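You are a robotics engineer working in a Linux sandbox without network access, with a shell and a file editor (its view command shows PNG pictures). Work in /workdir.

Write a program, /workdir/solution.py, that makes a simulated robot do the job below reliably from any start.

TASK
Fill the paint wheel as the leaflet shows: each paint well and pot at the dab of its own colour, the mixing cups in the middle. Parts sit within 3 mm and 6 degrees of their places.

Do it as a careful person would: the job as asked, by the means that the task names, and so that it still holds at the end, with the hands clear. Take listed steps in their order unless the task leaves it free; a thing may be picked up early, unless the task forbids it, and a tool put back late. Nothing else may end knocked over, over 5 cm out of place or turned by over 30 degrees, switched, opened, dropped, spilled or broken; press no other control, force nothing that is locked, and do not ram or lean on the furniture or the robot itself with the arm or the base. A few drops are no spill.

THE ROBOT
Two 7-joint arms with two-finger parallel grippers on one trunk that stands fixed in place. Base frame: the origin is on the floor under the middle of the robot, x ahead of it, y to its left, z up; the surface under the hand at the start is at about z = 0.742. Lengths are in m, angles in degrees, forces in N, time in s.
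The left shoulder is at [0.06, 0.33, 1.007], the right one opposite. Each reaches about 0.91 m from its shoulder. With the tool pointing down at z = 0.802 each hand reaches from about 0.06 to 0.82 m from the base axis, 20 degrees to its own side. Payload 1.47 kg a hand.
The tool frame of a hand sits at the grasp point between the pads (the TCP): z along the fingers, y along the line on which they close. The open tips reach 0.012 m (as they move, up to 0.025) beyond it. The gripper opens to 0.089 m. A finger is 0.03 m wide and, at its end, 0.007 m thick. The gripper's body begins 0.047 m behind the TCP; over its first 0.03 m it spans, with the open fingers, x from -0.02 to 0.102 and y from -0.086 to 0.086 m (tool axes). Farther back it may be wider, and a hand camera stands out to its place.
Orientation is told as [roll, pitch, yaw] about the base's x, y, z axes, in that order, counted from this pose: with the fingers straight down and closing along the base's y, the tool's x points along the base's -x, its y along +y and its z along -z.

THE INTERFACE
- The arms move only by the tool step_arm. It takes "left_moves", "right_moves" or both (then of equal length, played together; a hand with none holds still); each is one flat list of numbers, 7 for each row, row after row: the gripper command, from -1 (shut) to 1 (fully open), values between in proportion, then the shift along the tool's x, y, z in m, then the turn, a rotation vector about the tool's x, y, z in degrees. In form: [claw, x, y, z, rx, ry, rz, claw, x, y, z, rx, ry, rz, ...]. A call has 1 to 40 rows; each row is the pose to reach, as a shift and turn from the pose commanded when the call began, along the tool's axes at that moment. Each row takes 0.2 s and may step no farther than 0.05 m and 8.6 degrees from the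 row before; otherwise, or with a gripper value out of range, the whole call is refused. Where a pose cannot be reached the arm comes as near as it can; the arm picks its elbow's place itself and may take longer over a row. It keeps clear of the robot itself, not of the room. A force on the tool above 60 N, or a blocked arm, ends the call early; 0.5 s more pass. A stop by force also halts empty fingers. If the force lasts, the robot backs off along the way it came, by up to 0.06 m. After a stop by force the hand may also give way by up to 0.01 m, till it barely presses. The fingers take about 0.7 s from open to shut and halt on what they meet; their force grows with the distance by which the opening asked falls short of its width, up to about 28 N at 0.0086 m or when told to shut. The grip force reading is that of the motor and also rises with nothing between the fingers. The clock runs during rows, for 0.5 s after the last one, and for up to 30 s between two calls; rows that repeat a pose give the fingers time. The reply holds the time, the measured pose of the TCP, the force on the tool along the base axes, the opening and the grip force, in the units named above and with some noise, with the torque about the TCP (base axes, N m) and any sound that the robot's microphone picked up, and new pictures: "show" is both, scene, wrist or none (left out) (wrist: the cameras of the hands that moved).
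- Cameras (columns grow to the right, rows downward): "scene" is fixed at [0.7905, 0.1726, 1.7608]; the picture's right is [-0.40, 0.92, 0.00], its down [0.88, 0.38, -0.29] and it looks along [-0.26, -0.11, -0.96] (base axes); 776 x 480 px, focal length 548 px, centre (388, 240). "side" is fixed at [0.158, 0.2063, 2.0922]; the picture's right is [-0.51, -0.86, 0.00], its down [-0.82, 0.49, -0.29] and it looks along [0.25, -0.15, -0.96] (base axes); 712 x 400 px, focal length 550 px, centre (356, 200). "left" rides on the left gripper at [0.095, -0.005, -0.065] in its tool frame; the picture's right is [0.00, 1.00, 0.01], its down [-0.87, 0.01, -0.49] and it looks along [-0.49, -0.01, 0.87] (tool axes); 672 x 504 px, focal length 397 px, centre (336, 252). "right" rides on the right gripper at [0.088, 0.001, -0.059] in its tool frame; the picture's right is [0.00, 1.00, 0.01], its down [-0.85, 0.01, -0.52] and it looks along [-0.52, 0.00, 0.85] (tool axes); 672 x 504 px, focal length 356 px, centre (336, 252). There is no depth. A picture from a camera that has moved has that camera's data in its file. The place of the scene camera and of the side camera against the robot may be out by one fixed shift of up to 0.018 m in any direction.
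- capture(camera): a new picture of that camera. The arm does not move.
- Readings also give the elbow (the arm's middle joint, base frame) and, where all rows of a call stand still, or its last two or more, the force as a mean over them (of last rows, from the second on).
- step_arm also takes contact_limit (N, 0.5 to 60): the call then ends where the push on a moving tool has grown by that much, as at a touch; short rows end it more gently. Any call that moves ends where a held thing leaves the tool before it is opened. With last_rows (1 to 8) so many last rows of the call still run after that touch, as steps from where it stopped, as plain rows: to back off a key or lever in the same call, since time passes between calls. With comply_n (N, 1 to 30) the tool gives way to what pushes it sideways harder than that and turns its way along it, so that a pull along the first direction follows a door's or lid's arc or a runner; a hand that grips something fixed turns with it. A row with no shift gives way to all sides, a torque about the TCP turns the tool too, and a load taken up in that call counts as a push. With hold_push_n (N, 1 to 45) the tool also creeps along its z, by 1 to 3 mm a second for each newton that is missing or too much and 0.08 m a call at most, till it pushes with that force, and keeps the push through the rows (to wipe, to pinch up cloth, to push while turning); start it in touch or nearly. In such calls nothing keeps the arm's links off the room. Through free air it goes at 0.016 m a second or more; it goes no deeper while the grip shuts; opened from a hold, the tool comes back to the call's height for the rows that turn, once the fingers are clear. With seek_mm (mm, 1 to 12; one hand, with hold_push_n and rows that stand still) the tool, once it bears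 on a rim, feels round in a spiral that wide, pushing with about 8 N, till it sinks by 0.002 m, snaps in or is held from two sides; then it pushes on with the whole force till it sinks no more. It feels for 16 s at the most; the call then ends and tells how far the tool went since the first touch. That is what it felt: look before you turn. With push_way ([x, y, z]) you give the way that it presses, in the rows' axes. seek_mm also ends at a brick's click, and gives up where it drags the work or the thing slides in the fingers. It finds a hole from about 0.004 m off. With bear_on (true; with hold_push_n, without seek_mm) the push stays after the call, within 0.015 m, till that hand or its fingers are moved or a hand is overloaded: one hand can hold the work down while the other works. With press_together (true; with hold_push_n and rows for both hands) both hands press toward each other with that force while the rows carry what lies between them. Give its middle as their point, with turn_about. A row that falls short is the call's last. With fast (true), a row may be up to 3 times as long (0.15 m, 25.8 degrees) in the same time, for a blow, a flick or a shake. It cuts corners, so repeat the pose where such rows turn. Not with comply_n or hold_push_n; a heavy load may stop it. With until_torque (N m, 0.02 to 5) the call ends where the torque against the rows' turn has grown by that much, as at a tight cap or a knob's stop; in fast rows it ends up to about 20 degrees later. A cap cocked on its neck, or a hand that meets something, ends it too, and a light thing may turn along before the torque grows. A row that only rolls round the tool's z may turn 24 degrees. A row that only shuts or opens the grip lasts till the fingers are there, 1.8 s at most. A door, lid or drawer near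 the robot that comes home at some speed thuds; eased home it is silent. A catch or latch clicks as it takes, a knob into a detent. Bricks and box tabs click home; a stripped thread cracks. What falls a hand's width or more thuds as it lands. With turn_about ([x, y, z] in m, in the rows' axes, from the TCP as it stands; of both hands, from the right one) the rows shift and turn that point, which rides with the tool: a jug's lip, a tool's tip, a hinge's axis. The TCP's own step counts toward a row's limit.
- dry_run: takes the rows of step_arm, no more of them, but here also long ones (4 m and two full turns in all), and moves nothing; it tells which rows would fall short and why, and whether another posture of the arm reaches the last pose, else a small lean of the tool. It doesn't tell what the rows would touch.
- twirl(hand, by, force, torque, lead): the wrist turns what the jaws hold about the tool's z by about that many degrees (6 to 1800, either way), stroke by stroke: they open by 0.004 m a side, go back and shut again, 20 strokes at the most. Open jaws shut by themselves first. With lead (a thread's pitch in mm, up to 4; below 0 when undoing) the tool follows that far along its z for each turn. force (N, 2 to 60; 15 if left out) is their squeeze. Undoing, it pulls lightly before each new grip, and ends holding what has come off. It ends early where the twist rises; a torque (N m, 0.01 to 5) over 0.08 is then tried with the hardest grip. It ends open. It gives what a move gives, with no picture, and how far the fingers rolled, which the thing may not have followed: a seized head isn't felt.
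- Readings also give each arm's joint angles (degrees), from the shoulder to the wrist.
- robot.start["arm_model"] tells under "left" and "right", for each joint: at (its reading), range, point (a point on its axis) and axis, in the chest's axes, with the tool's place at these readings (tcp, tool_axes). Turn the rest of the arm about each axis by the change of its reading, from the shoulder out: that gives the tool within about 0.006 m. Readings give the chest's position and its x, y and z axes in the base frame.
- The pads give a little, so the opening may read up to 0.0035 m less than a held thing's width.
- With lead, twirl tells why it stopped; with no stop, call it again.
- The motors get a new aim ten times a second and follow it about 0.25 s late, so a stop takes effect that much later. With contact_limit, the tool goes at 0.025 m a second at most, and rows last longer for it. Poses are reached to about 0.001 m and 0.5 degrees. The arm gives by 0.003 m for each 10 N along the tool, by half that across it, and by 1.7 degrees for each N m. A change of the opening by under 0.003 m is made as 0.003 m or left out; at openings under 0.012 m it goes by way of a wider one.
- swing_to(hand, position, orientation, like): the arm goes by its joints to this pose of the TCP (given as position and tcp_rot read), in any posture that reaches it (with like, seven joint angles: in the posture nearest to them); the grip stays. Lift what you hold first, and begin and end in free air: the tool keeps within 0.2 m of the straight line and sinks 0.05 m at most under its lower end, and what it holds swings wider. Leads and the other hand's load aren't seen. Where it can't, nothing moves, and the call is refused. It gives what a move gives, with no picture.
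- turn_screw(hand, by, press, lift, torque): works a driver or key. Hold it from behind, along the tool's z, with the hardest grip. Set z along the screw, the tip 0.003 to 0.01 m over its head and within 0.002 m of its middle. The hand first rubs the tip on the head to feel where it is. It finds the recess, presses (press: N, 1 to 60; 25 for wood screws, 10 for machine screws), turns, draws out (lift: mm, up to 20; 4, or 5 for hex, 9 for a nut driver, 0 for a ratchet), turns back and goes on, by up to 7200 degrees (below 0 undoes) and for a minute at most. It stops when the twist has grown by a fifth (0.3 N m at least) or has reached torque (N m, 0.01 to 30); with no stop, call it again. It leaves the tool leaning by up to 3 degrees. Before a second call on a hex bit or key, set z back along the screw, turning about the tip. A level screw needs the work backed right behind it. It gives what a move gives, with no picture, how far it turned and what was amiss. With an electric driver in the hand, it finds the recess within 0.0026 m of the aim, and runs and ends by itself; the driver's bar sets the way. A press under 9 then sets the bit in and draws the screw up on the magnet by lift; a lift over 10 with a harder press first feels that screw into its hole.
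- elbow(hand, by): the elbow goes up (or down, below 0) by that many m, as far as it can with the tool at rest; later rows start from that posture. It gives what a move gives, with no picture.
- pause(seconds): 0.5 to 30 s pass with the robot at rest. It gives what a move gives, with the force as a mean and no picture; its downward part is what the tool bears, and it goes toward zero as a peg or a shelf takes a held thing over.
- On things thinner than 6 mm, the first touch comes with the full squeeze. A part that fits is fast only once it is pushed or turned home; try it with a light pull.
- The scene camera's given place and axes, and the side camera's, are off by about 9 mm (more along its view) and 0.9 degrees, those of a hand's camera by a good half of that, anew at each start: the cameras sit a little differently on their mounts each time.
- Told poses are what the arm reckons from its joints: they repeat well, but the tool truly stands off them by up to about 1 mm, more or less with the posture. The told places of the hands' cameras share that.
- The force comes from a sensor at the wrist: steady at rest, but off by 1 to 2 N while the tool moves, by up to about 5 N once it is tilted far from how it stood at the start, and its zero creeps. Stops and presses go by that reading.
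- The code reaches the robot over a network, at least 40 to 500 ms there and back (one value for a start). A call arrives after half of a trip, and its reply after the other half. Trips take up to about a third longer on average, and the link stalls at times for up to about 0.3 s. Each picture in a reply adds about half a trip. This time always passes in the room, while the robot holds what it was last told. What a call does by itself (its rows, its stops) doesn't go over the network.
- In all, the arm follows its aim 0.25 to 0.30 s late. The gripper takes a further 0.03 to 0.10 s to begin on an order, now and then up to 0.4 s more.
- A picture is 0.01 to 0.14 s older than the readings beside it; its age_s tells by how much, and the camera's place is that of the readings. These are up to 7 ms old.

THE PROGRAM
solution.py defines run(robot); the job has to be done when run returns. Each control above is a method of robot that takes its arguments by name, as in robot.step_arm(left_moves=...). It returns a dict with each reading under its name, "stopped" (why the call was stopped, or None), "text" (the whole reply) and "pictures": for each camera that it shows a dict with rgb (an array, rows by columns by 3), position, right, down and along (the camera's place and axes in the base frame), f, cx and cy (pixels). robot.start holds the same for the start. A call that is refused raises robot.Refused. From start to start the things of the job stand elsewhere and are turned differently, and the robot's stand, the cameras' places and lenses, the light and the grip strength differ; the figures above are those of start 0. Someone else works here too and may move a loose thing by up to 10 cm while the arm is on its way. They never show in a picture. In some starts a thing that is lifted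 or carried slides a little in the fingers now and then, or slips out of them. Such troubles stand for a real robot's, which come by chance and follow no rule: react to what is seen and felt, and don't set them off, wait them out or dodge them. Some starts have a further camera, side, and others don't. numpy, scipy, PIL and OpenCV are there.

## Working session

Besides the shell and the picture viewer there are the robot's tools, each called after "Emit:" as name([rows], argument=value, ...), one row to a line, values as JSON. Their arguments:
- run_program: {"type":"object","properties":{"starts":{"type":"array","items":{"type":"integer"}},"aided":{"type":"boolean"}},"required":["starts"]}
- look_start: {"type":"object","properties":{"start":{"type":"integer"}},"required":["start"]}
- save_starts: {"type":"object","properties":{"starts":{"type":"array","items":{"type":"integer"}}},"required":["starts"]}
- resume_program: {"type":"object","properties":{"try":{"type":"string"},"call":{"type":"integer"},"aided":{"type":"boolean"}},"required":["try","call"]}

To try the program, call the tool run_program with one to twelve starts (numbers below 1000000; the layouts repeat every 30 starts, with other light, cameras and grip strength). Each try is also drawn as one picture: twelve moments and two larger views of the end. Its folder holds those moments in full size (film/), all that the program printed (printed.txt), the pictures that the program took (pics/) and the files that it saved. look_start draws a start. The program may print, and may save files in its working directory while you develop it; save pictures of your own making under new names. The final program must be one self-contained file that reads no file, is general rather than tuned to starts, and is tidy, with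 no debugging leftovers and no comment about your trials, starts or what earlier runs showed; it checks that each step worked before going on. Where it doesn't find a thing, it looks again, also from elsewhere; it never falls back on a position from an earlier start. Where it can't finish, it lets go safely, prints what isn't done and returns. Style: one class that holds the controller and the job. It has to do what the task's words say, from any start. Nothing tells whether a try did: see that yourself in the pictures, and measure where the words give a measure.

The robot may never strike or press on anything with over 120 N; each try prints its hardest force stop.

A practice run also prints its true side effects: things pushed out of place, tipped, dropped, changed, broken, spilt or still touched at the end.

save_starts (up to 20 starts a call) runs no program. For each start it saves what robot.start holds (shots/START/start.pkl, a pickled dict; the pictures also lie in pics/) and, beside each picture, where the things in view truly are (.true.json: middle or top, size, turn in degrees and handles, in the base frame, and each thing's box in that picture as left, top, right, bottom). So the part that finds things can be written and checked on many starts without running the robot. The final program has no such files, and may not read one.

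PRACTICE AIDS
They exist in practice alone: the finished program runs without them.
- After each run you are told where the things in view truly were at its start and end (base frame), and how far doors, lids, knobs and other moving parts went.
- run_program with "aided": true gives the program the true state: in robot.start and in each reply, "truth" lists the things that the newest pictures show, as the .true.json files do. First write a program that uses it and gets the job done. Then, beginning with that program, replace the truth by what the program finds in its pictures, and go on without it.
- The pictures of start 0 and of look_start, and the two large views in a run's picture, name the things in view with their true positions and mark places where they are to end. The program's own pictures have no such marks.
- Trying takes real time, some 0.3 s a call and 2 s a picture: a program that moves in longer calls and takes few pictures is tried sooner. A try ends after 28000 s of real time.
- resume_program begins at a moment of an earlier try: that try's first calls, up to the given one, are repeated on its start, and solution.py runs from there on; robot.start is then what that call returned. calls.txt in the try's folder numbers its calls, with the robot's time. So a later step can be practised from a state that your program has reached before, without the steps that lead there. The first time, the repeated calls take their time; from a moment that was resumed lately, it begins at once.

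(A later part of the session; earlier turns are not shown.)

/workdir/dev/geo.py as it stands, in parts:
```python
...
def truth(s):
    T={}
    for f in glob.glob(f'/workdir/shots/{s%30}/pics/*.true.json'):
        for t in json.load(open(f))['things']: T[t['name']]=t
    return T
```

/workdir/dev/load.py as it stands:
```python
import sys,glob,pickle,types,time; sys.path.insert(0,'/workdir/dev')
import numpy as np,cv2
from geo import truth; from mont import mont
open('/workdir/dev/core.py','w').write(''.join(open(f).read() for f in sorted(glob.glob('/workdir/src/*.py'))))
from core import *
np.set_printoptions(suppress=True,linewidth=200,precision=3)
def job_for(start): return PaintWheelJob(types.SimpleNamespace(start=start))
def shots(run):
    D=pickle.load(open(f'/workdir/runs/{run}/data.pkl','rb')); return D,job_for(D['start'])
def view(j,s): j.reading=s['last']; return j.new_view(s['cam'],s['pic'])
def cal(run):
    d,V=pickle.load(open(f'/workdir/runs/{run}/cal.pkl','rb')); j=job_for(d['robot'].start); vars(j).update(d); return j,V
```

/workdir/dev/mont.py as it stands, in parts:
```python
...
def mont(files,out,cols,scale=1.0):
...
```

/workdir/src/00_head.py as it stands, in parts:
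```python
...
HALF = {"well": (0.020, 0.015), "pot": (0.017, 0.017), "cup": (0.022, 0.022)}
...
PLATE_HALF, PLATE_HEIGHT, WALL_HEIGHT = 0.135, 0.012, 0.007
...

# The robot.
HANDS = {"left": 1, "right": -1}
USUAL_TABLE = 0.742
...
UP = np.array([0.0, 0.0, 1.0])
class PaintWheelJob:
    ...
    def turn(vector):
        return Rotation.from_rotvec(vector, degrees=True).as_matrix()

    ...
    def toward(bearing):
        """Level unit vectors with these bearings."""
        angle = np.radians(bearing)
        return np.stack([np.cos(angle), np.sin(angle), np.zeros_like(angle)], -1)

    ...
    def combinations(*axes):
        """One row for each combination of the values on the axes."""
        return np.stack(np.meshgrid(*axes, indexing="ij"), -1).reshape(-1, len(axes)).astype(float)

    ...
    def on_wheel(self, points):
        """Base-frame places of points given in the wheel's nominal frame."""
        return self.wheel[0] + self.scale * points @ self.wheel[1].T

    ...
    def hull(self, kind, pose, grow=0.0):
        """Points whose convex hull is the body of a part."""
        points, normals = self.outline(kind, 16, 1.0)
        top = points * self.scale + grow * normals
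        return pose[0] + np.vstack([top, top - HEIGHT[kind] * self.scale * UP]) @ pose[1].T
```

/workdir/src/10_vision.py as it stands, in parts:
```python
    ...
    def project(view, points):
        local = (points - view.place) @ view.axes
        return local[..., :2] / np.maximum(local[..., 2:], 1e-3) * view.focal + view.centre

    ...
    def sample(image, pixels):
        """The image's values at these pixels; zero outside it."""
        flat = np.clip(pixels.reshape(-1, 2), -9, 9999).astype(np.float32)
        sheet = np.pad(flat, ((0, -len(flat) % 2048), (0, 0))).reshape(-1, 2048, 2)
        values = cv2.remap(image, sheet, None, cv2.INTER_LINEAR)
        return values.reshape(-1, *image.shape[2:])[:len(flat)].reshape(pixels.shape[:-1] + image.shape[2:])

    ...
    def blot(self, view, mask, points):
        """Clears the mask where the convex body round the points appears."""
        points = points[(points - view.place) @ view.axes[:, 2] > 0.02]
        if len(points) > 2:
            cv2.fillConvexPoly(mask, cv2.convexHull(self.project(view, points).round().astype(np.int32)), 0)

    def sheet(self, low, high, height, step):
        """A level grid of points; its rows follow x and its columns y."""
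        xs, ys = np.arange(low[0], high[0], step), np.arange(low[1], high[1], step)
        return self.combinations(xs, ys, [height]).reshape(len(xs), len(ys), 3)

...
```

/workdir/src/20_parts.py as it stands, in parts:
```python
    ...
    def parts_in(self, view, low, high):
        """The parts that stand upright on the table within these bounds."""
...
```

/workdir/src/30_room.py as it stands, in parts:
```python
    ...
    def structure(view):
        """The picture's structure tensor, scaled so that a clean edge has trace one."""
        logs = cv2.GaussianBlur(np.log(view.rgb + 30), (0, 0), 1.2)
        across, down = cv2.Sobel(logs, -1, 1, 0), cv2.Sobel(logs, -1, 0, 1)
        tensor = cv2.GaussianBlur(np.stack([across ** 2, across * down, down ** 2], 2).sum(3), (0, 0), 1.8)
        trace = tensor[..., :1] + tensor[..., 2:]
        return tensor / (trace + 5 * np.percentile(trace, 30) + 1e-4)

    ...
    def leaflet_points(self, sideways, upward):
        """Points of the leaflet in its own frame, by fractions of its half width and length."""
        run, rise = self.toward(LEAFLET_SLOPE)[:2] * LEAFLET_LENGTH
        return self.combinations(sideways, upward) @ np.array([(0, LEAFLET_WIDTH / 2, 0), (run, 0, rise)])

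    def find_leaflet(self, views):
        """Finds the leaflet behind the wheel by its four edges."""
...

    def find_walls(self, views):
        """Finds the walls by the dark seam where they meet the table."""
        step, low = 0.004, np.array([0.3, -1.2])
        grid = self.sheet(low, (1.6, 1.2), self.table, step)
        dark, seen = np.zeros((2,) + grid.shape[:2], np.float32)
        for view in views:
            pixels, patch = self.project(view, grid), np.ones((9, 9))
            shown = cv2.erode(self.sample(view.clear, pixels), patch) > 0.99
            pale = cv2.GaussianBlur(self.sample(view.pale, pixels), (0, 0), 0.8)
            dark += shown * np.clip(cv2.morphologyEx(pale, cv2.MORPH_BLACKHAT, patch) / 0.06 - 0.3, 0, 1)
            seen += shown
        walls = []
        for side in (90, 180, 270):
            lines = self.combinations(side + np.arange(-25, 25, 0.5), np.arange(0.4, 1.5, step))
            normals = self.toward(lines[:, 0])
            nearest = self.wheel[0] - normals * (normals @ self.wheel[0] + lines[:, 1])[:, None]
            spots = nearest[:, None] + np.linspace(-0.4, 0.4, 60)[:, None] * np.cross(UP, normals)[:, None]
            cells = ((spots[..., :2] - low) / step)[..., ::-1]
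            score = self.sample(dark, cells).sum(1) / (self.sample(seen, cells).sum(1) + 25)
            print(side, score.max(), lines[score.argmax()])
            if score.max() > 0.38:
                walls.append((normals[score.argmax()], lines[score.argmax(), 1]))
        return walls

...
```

View /workdir/view/a.png

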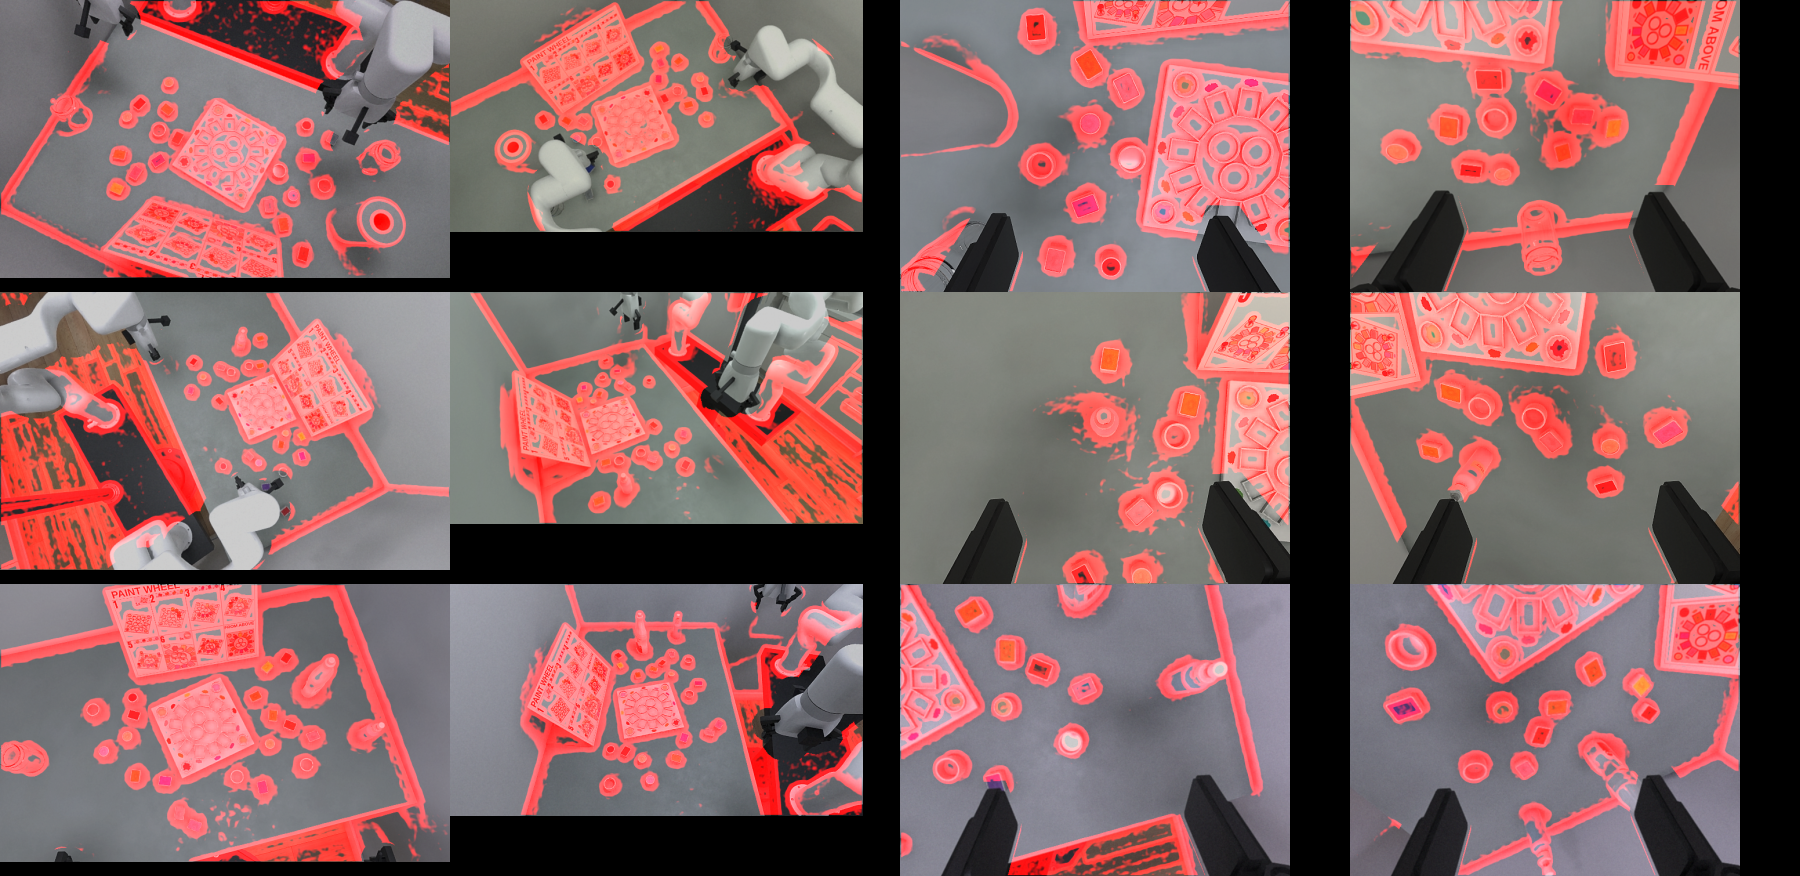

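```bash
cd /workdir && python3 - <<'E'
s=open('src/30_room.py').read()
s=s[:s.index('    def find_walls')]+'''    def leaflet_hull(self):
        """Points round the leaflet and its stand."""
        face = self.leaflet_points((-1.04, 1.04), (-0.02, 1.03))
        return self.leaflet[0] + np.vstack([face, face * (1.5, 1, 0)]) @ self.leaflet[1].T

    def unexplained(self, view):
        """The view's mask without the wheel, the leaflet and the known parts."""
        mask = view.clear.copy()
        edge = (-PLATE_HALF, PLATE_HALF)
        self.blot(view, mask, self.on_wheel(self.combinations(edge, edge, (-PLATE_HEIGHT, 0))))
        self.blot(view, mask, self.leaflet_hull())
        for part in self.parts:
            self.blot(view, mask, self.hull(part.kind, part.pose, 0.003))
        return cv2.erode(mask, np.ones((9, 9)))

    def table_lines(self, views, masks, side, operation):
        """Lines on one side of the wheel, as bearing and distance, and how well each is marked."""
        step, low, patch = 0.004, np.array([0.1, -1.2]), np.ones((9, 9))
        grid = self.sheet(low, (1.6, 1.2), self.table, step)
        marked, seen = np.zeros((2,) + grid.shape[:2], np.float32)
        for view, mask in zip(views, masks):
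            pixels = self.project(view, grid)
            shown = cv2.erode(self.sample(mask, pixels), patch) > 0.99
            pale = cv2.GaussianBlur(self.sample(view.pale, pixels), (0, 0), 0.8)
            marked += shown * np.clip(operation(pale, patch), 0, 1)
            seen += shown
        lines = self.combinations(side + np.arange(-22, 22, 0.5), np.arange(-0.6, 1.5, step))
        away = self.toward(lines[:, 0]) @ self.wheel[0] + lines[:, 1]
        lines, away = lines[away > 0.17], away[away > 0.17]
        normals = self.toward(lines[:, :1])
        spots = self.wheel[0] - away[:, None, None] * normals + np.linspace(-0.4, 0.4, 60)[:, None] * np.cross(UP, normals)
        cells = ((spots[..., :2] - low) / step)[..., ::-1]
        return lines, away, self.sample(marked, cells).sum(1) / (self.sample(seen, cells).sum(1) + 15)

    def find_table_bounds(self, views, masks):
        """Finds the table's front edge and the dark seams at the walls, and blots them from the masks."""
        def blot_strip(line, depths):
            strip = self.combinations(np.array(depths) - line[1], np.linspace(-1.5, 1.5, 61), [self.table])
            for view, mask in zip(views, masks):
                self.blot(view, mask, strip @ self.turn(line[0] * UP).T)

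        lines, away, score = self.table_lines(
            views, masks, 0, lambda pale, patch: cv2.morphologyEx(pale, cv2.MORPH_GRADIENT, patch[:4, :4]) / 0.1 - 1)
        line = lines[(score - away).argmax()]
        print('front', line, score[(score - away).argmax()])
        self.front = self.toward(line[0]), line[1]
        blot_strip(line, (-1.5, 0.015))
        self.walls = []
        for side in (90, 180, 270):
            lines, away, score = self.table_lines(
                views, masks, side, lambda pale, patch: cv2.morphologyEx(pale, cv2.MORPH_BLACKHAT, patch) / 0.06 - 0.3)
            line = lines[score.argmax()]
            print(side, line, score.max())
            if score.max() > 0.42:
                self.walls.append((self.toward(line[0]), line[1]))
                blot_strip(line, (-0.022, 0.018))

    def silhouettes(self, view, mask):
        """Where a view shows sharp edges inside the mask, or the space between such edges."""
        logs = cv2.GaussianBlur(np.log(view.rgb + 30), (0, 0), 1.2)
        slopes = np.dstack([cv2.Sobel(logs - cv2.GaussianBlur(logs, (0, 0), 3), -1, k, 1 - k) for k in (0, 1)])
        energy = cv2.GaussianBlur((slopes ** 2).sum(2), (0, 0), 1.2)
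        edges = (energy > 8 * np.percentile(energy, 35) + 0.001) & (mask > 0)
        edges &= energy > 0.3 * cv2.dilate(energy, np.ones((7, 7)))
        _, labels, stats, _ = cv2.connectedComponentsWithStats(edges.astype(np.uint8))
        edges &= stats[labels, cv2.CC_STAT_AREA] > 25
        radius = 0.075 * view.focal / (view.place[2] - self.table - 0.12)
        plain = ndimage.distance_transform_edt(~edges) > radius
        return (ndimage.distance_transform_edt(~plain) > radius).astype(np.float32)

    def find_tall_things(self, views, masks):
        """Carves the space over the table down to what stands there, and keeps the distances to it."""
        grid = self.sheet(SPACE_LOW, SPACE_HIGH, self.table, CELL)
        silhouettes = [self.silhouettes(view, mask) for view, mask in zip(views, masks)]
        solid = np.zeros(grid.shape[:2] + (int(0.4 / CELL),), bool)
        standing = np.min([grid @ normal + distance for normal, distance in self.walls + [self.front]], 0) > 0.01
        for level in range(1, int(TALLEST / CELL)):
            points, filled, empty = grid[standing] + level * CELL * UP, 0, 0
            for view, mask, silhouette in zip(views, masks, silhouettes):
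                pixels = self.project(view, points)
                covered = self.sample(silhouette, pixels) > 0.5
                filled, empty = filled + covered, empty + (~covered & (self.sample(mask, pixels) > 0.99))
            standing[standing] = (filled >= 1.5 * empty) & (filled >= 2 * (level == 1))
            solid[..., level] = standing
        labels, count = ndimage.label(solid[..., 5])
        tall = np.bincount(labels[solid[..., 9]], minlength=count + 1) > 3
        self.solid = solid & tall[labels][..., None]
        self.sil = silhouettes

'''
open('src/30_room.py','w').write(s)
s=open('src/00_head.py').read()
s=s.replace("# The robot.\n","# The space over the table in which things are sought.\nSPACE_LOW, SPACE_HIGH, CELL, TALLEST = np.array([0.24, -0.72]), np.array([1.04, 0.72]), 0.008, 0.26\n\n# The robot.\n")
open('src/00_head.py','w').write(s)
s=open('src/10_vision.py').read()
s=s.replace("sheet = np.pad(flat, ((0, -len(flat) % 2048), (0, 0)))","sheet = np.pad(flat, ((0, 2048 - len(flat) % 2048), (0, 0)))")
open('src/10_vision.py','w').write(s)
open('src/20_parts.py','a').write('''    def gather(self, finds):
        """Joins the finds of several views into parts, the best attested first."""
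        groups = []
        for find in sorted(finds, key=lambda find: -find.weight):
            near = [group for group in groups if np.linalg.norm(group[0].pose[0] - find.pose[0]) < 0.018]
            if near:
                near[0].append(find)
            else:
                groups.append([find])
        parts = []
        for group in groups:
            kind = max(HALF, key=lambda kind: sum(find.weight for find in group if find.kind == kind))
            group = [find for find in group if find.kind == kind]
            parts.append(Record(kind=kind, pose=group[0].pose, colours=[find.colour for find in group],
                                support=sum(find.quality ** 2 for find in group)))
        return sorted(parts, key=lambda part: -part.support)

''')
E
cd dev && cat > t2.py <<'E'
from load import *
C={}
for run in sys.argv[1:]:
    j,V=cal(run);t=time.time();T=truth(int(run.split('start')[1]))
    for v in V: v.structure=j.structure(v)
    j.find_leaflet(V);F=[]
    for v in V:
        del v.structure
        c=v.clear.copy();j.blot(v,v.clear,j.leaflet_hull());F+=j.parts_in(v,SPACE_LOW,SPACE_HIGH);v.clear=c
    j.parts=j.gather(F);print(run,len(j.parts),' '.join('%s%.1f'%(p.kind[0],p.support) for p in j.parts),round(time.time()-t))
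    for p in j.parts:
        n,tt=min(T.items(),key=lambda kv:np.linalg.norm(kv[1]['centre'][:2]-p.pose[0][:2]));e=np.linalg.norm(tt['centre'][:2]-p.pose[0][:2])
        C.setdefault(n if e<.01 else p.kind,[]).append(np.median(p.colours,0))
    pickle.dump((vars(j),V),open(f'/workdir/runs/{run}/cal.pkl','wb'))
for n,c in sorted(C.items()): print(n[:12].ljust(12),np.median(c,0).round(2),' '.join('%d,%d,%d'%tuple(x*100) for x in c[:7]))
E
python3 t2.py 007_start0 008_start8 006_start2 006_start18 006_start27 005_start1
cat > t3.py <<'E'
from load import *
def draw_solid(j,v):
    im=v.rgb[...,::-1].astype(np.uint8).copy();o=im.copy()
    P=np.argwhere(j.solid)*CELL+np.r_[SPACE_LOW,j.table]
    for p in j.project(v,P): cv2.circle(o,tuple(p.clip(-99,9999).astype(int).tolist()),2,(0,0,255),-1)
    for n,d in j.walls+[j.front]:
        for p in j.project(v,-n*d+j.table*UP+np.linspace(-1.2,1.2,60)[:,None]*np.cross(UP,n)): cv2.circle(o,tuple(p.clip(-999,9999).astype(int).tolist()),3,(0,255,0),-1)
    return cv2.addWeighted(im,.7,o,.3,0)
def solids(j):
    L,n=ndimage.label(j.solid[...,2]);H=j.solid.sum(2)*CELL
    return ' '.join('(%.2f,%.2f r%.3f h%.2f)'%(*(np.argwhere(L==k).mean(0)*CELL+SPACE_LOW),np.sqrt((L==k).sum()/np.pi)*CELL,H[L==k].max()) for k in range(1,n+1))
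if __name__=='__main__':
  ims=[]
  for run in sys.argv[1:]:
    j,V=cal(run);t=time.time()
    M=[j.unexplained(v) for v in V];j.find_table_bounds(V,M);j.find_tall_things(V,M);print(run,solids(j),round(time.time()-t))
    ims.append(draw_solid(j,V[0]))
  mont(ims,'/workdir/view/a.png',3,.7)
E
python3 t3.py 007_start0 008_start8 006_start2 006_start18 006_start27 005_start1
```

```text
007_start0 19 w11.3 w10.9 w10.5 c9.8 w9.0 p8.9 p8.9 p8.8 w8.4 w8.2 w7.7 c7.7 w7.4 p7.0 w6.6 w6.3 c6.1 w3.6 w3.0 6
008_start8 19 c11.7 w11.1 c10.9 w10.7 p10.6 p10.1 p9.6 w9.2 w8.8 w8.5 w7.7 c7.6 w7.5 p6.9 w6.3 w6.1 w5.9 w5.4 w2.9 6
006_start2 21 c11.7 p10.0 w9.8 p9.8 p9.4 p9.0 w8.8 w8.6 c8.0 c7.8 w7.6 w7.4 w7.1 w6.0 w5.2 w4.9 w4.6 w4.1 w2.7 p1.2 p0.9 7
006_start18 19 p10.0 p9.0 w8.1 c7.7 c6.8 c6.8 w6.7 p6.6 w5.8 p5.1 w5.0 w3.8 w3.5 w3.0 w2.0 w1.9 w1.8 w1.5 w1.2 6
006_start27 29 p8.8 p8.7 w8.4 w8.3 w8.0 c7.7 w7.3 w6.6 c6.3 w6.2 w6.0 w5.5 p5.4 w5.4 p5.2 w4.5 w4.3 w3.8 c3.0 p2.0 p2.0 p2.0 w1.8 w1.8 c1.8 w1.7 w1.6 w1.5 w0.5 7
005_start1 19 p11.0 w9.0 w8.5 c8.1 w7.7 w6.7 c6.6 w6.1 w6.0 p5.9 p5.9 w5.7 w5.2 p5.1 w4.3 w4.2 c3.9 w3.4 w2.6 7
crimson goua [0.56 0.23 0.26] 57,32,33 60,31,33 51,21,26 59,24,25 51,21,26 53,18,24
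cup          [0.52 0.52 0.52] 57,57,57 47,46,45 47,45,45 54,54,54 52,52,51 51,51,50 51,51,51
lamp black p [0.26 0.26 0.27] 29,29,30 25,25,26 25,25,26 28,28,28 24,25,26 25,25,26
lemon yellow [1.1  1.02 0.31] 107,101,39 112,103,26 112,104,37 108,104,19 104,93,32 110,101,30
mint green g [0.54 0.87 0.69] 55,88,70 49,90,69 53,86,68 56,94,78 53,85,67 49,84,64
ochre paint  [0.93 0.7  0.31] 88,67,31 96,68,27 91,70,33 97,75,29 88,64,29 94,71,37
orange paint [1.1  0.53 0.25] 98,50,26 113,52,22 109,57,26 117,58,22 101,51,26 109,53,24
pale grey pa [0.7  0.73 0.76] 57,59,62 77,79,82 76,79,83 70,71,75 70,73,76 64,65,69
pot          [0.9  0.82 0.63] 92,82,61 93,81,63 94,84,64 76,76,76 90,89,89 96,85,61 90,78,62
rose paint w [1.06 0.56 0.78] 103,54,73 100,57,78 115,64,86 108,55,75 101,56,77 109,52,78
sap green pa [0.4  0.66 0.29] 42,66,32 37,65,25 42,66,32 41,71,30 38,61,28 36,61,25
scarlet pain [0.95 0.27 0.25] 88,30,29 97,24,20 95,26,24 93,27,16 87,28,31 95,26,26
sky blue gou [0.47 0.74 0.95] 44,65,87 50,76,99 46,74,94 49,78,102 46,74,92 41,73,95
turquoise pa [0.25 0.73 0.79] 25,67,75 22,73,80 27,76,85 27,78,93 25,71,75 23,71,77
ultramarine  [0.29 0.36 0.87] 29,34,75 27,35,91 33,40,87 36,43,96 27,36,82 25,34,86
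umber paint  [0.52 0.35 0.28] 52,34,27 51,34,29 53,36,29 52,35,26 51,34,28 52,32,24
violet paint [0.53 0.34 0.71] 53,33,69 53,36,70 56,36,74 58,35,76 51,33,70 50,30,69
well         [0.37 0.52 0.56] 75,76,80 29,36,85 28,27,28 43,67,31 30,77,82 55,36,29
front [-1.5   -0.188] 0.9129269
90 [89.5    0.512] 0.9024825
180 [180.      0.984] 0.8395194
270 [291.      0.208] 0.21918774
007_start0 (0.51,0.53 r0.099 h0.25) (0.63,-0.46 r0.053 h0.22) (0.73,0.29 r0.016 h0.10) 1
front [-8.    -0.272] 0.9121002
90 [81.5    0.528] 0.57895005
180 [171.5    1.06] 0.8256726
270 [280.5    0.12] 0.18287498
008_start8 (0.80,0.14 r0.038 h0.09) (0.82,0.28 r0.037 h0.20) 1
front [13.    -0.296] 0.9034438
90 [103.      0.676] 0.79471385
180 [193.5    1.08] 0.8468044
270 [290.      0.404] 0.12969948
006_start2 (0.59,0.63 r0.057 h0.25) (0.77,-0.38 r0.088 h0.25) 2
front [-9.    -0.252] 0.9140765
90 [80.5    0.544] 0.6777351
180 [171.5     1.044] 0.7693793
270 [257.     0.28] 0.0043445067
006_start18 (0.61,0.01 r0.046 h0.08) (0.81,-0.58 r0.123 h0.25) 1
front [ 5.    -0.276] 0.67239314
90 [95.5    0.692] 0.4630483
180 [185.      1.072] 0.7043147
270 [290.5     0.304] 0.06717975
006_start27 (0.44,0.46 r0.048 h0.19) (0.74,-0.56 r0.112 h0.25) (0.86,0.14 r0.010 h0.25) (0.91,-0.14 r0.034 h0.25) 2
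front [ 5.   -0.24] 0.85404897
90 [95.5    0.628] 0.6813118
180 [183.5     1.032] 0.7269315
270 [284.     0.54] 0.19214222
005_start1 (0.76,0.61 r0.160 h0.25) (0.63,0.03 r0.122 h0.15) (0.91,0.03 r0.137 h0.25) 2
```

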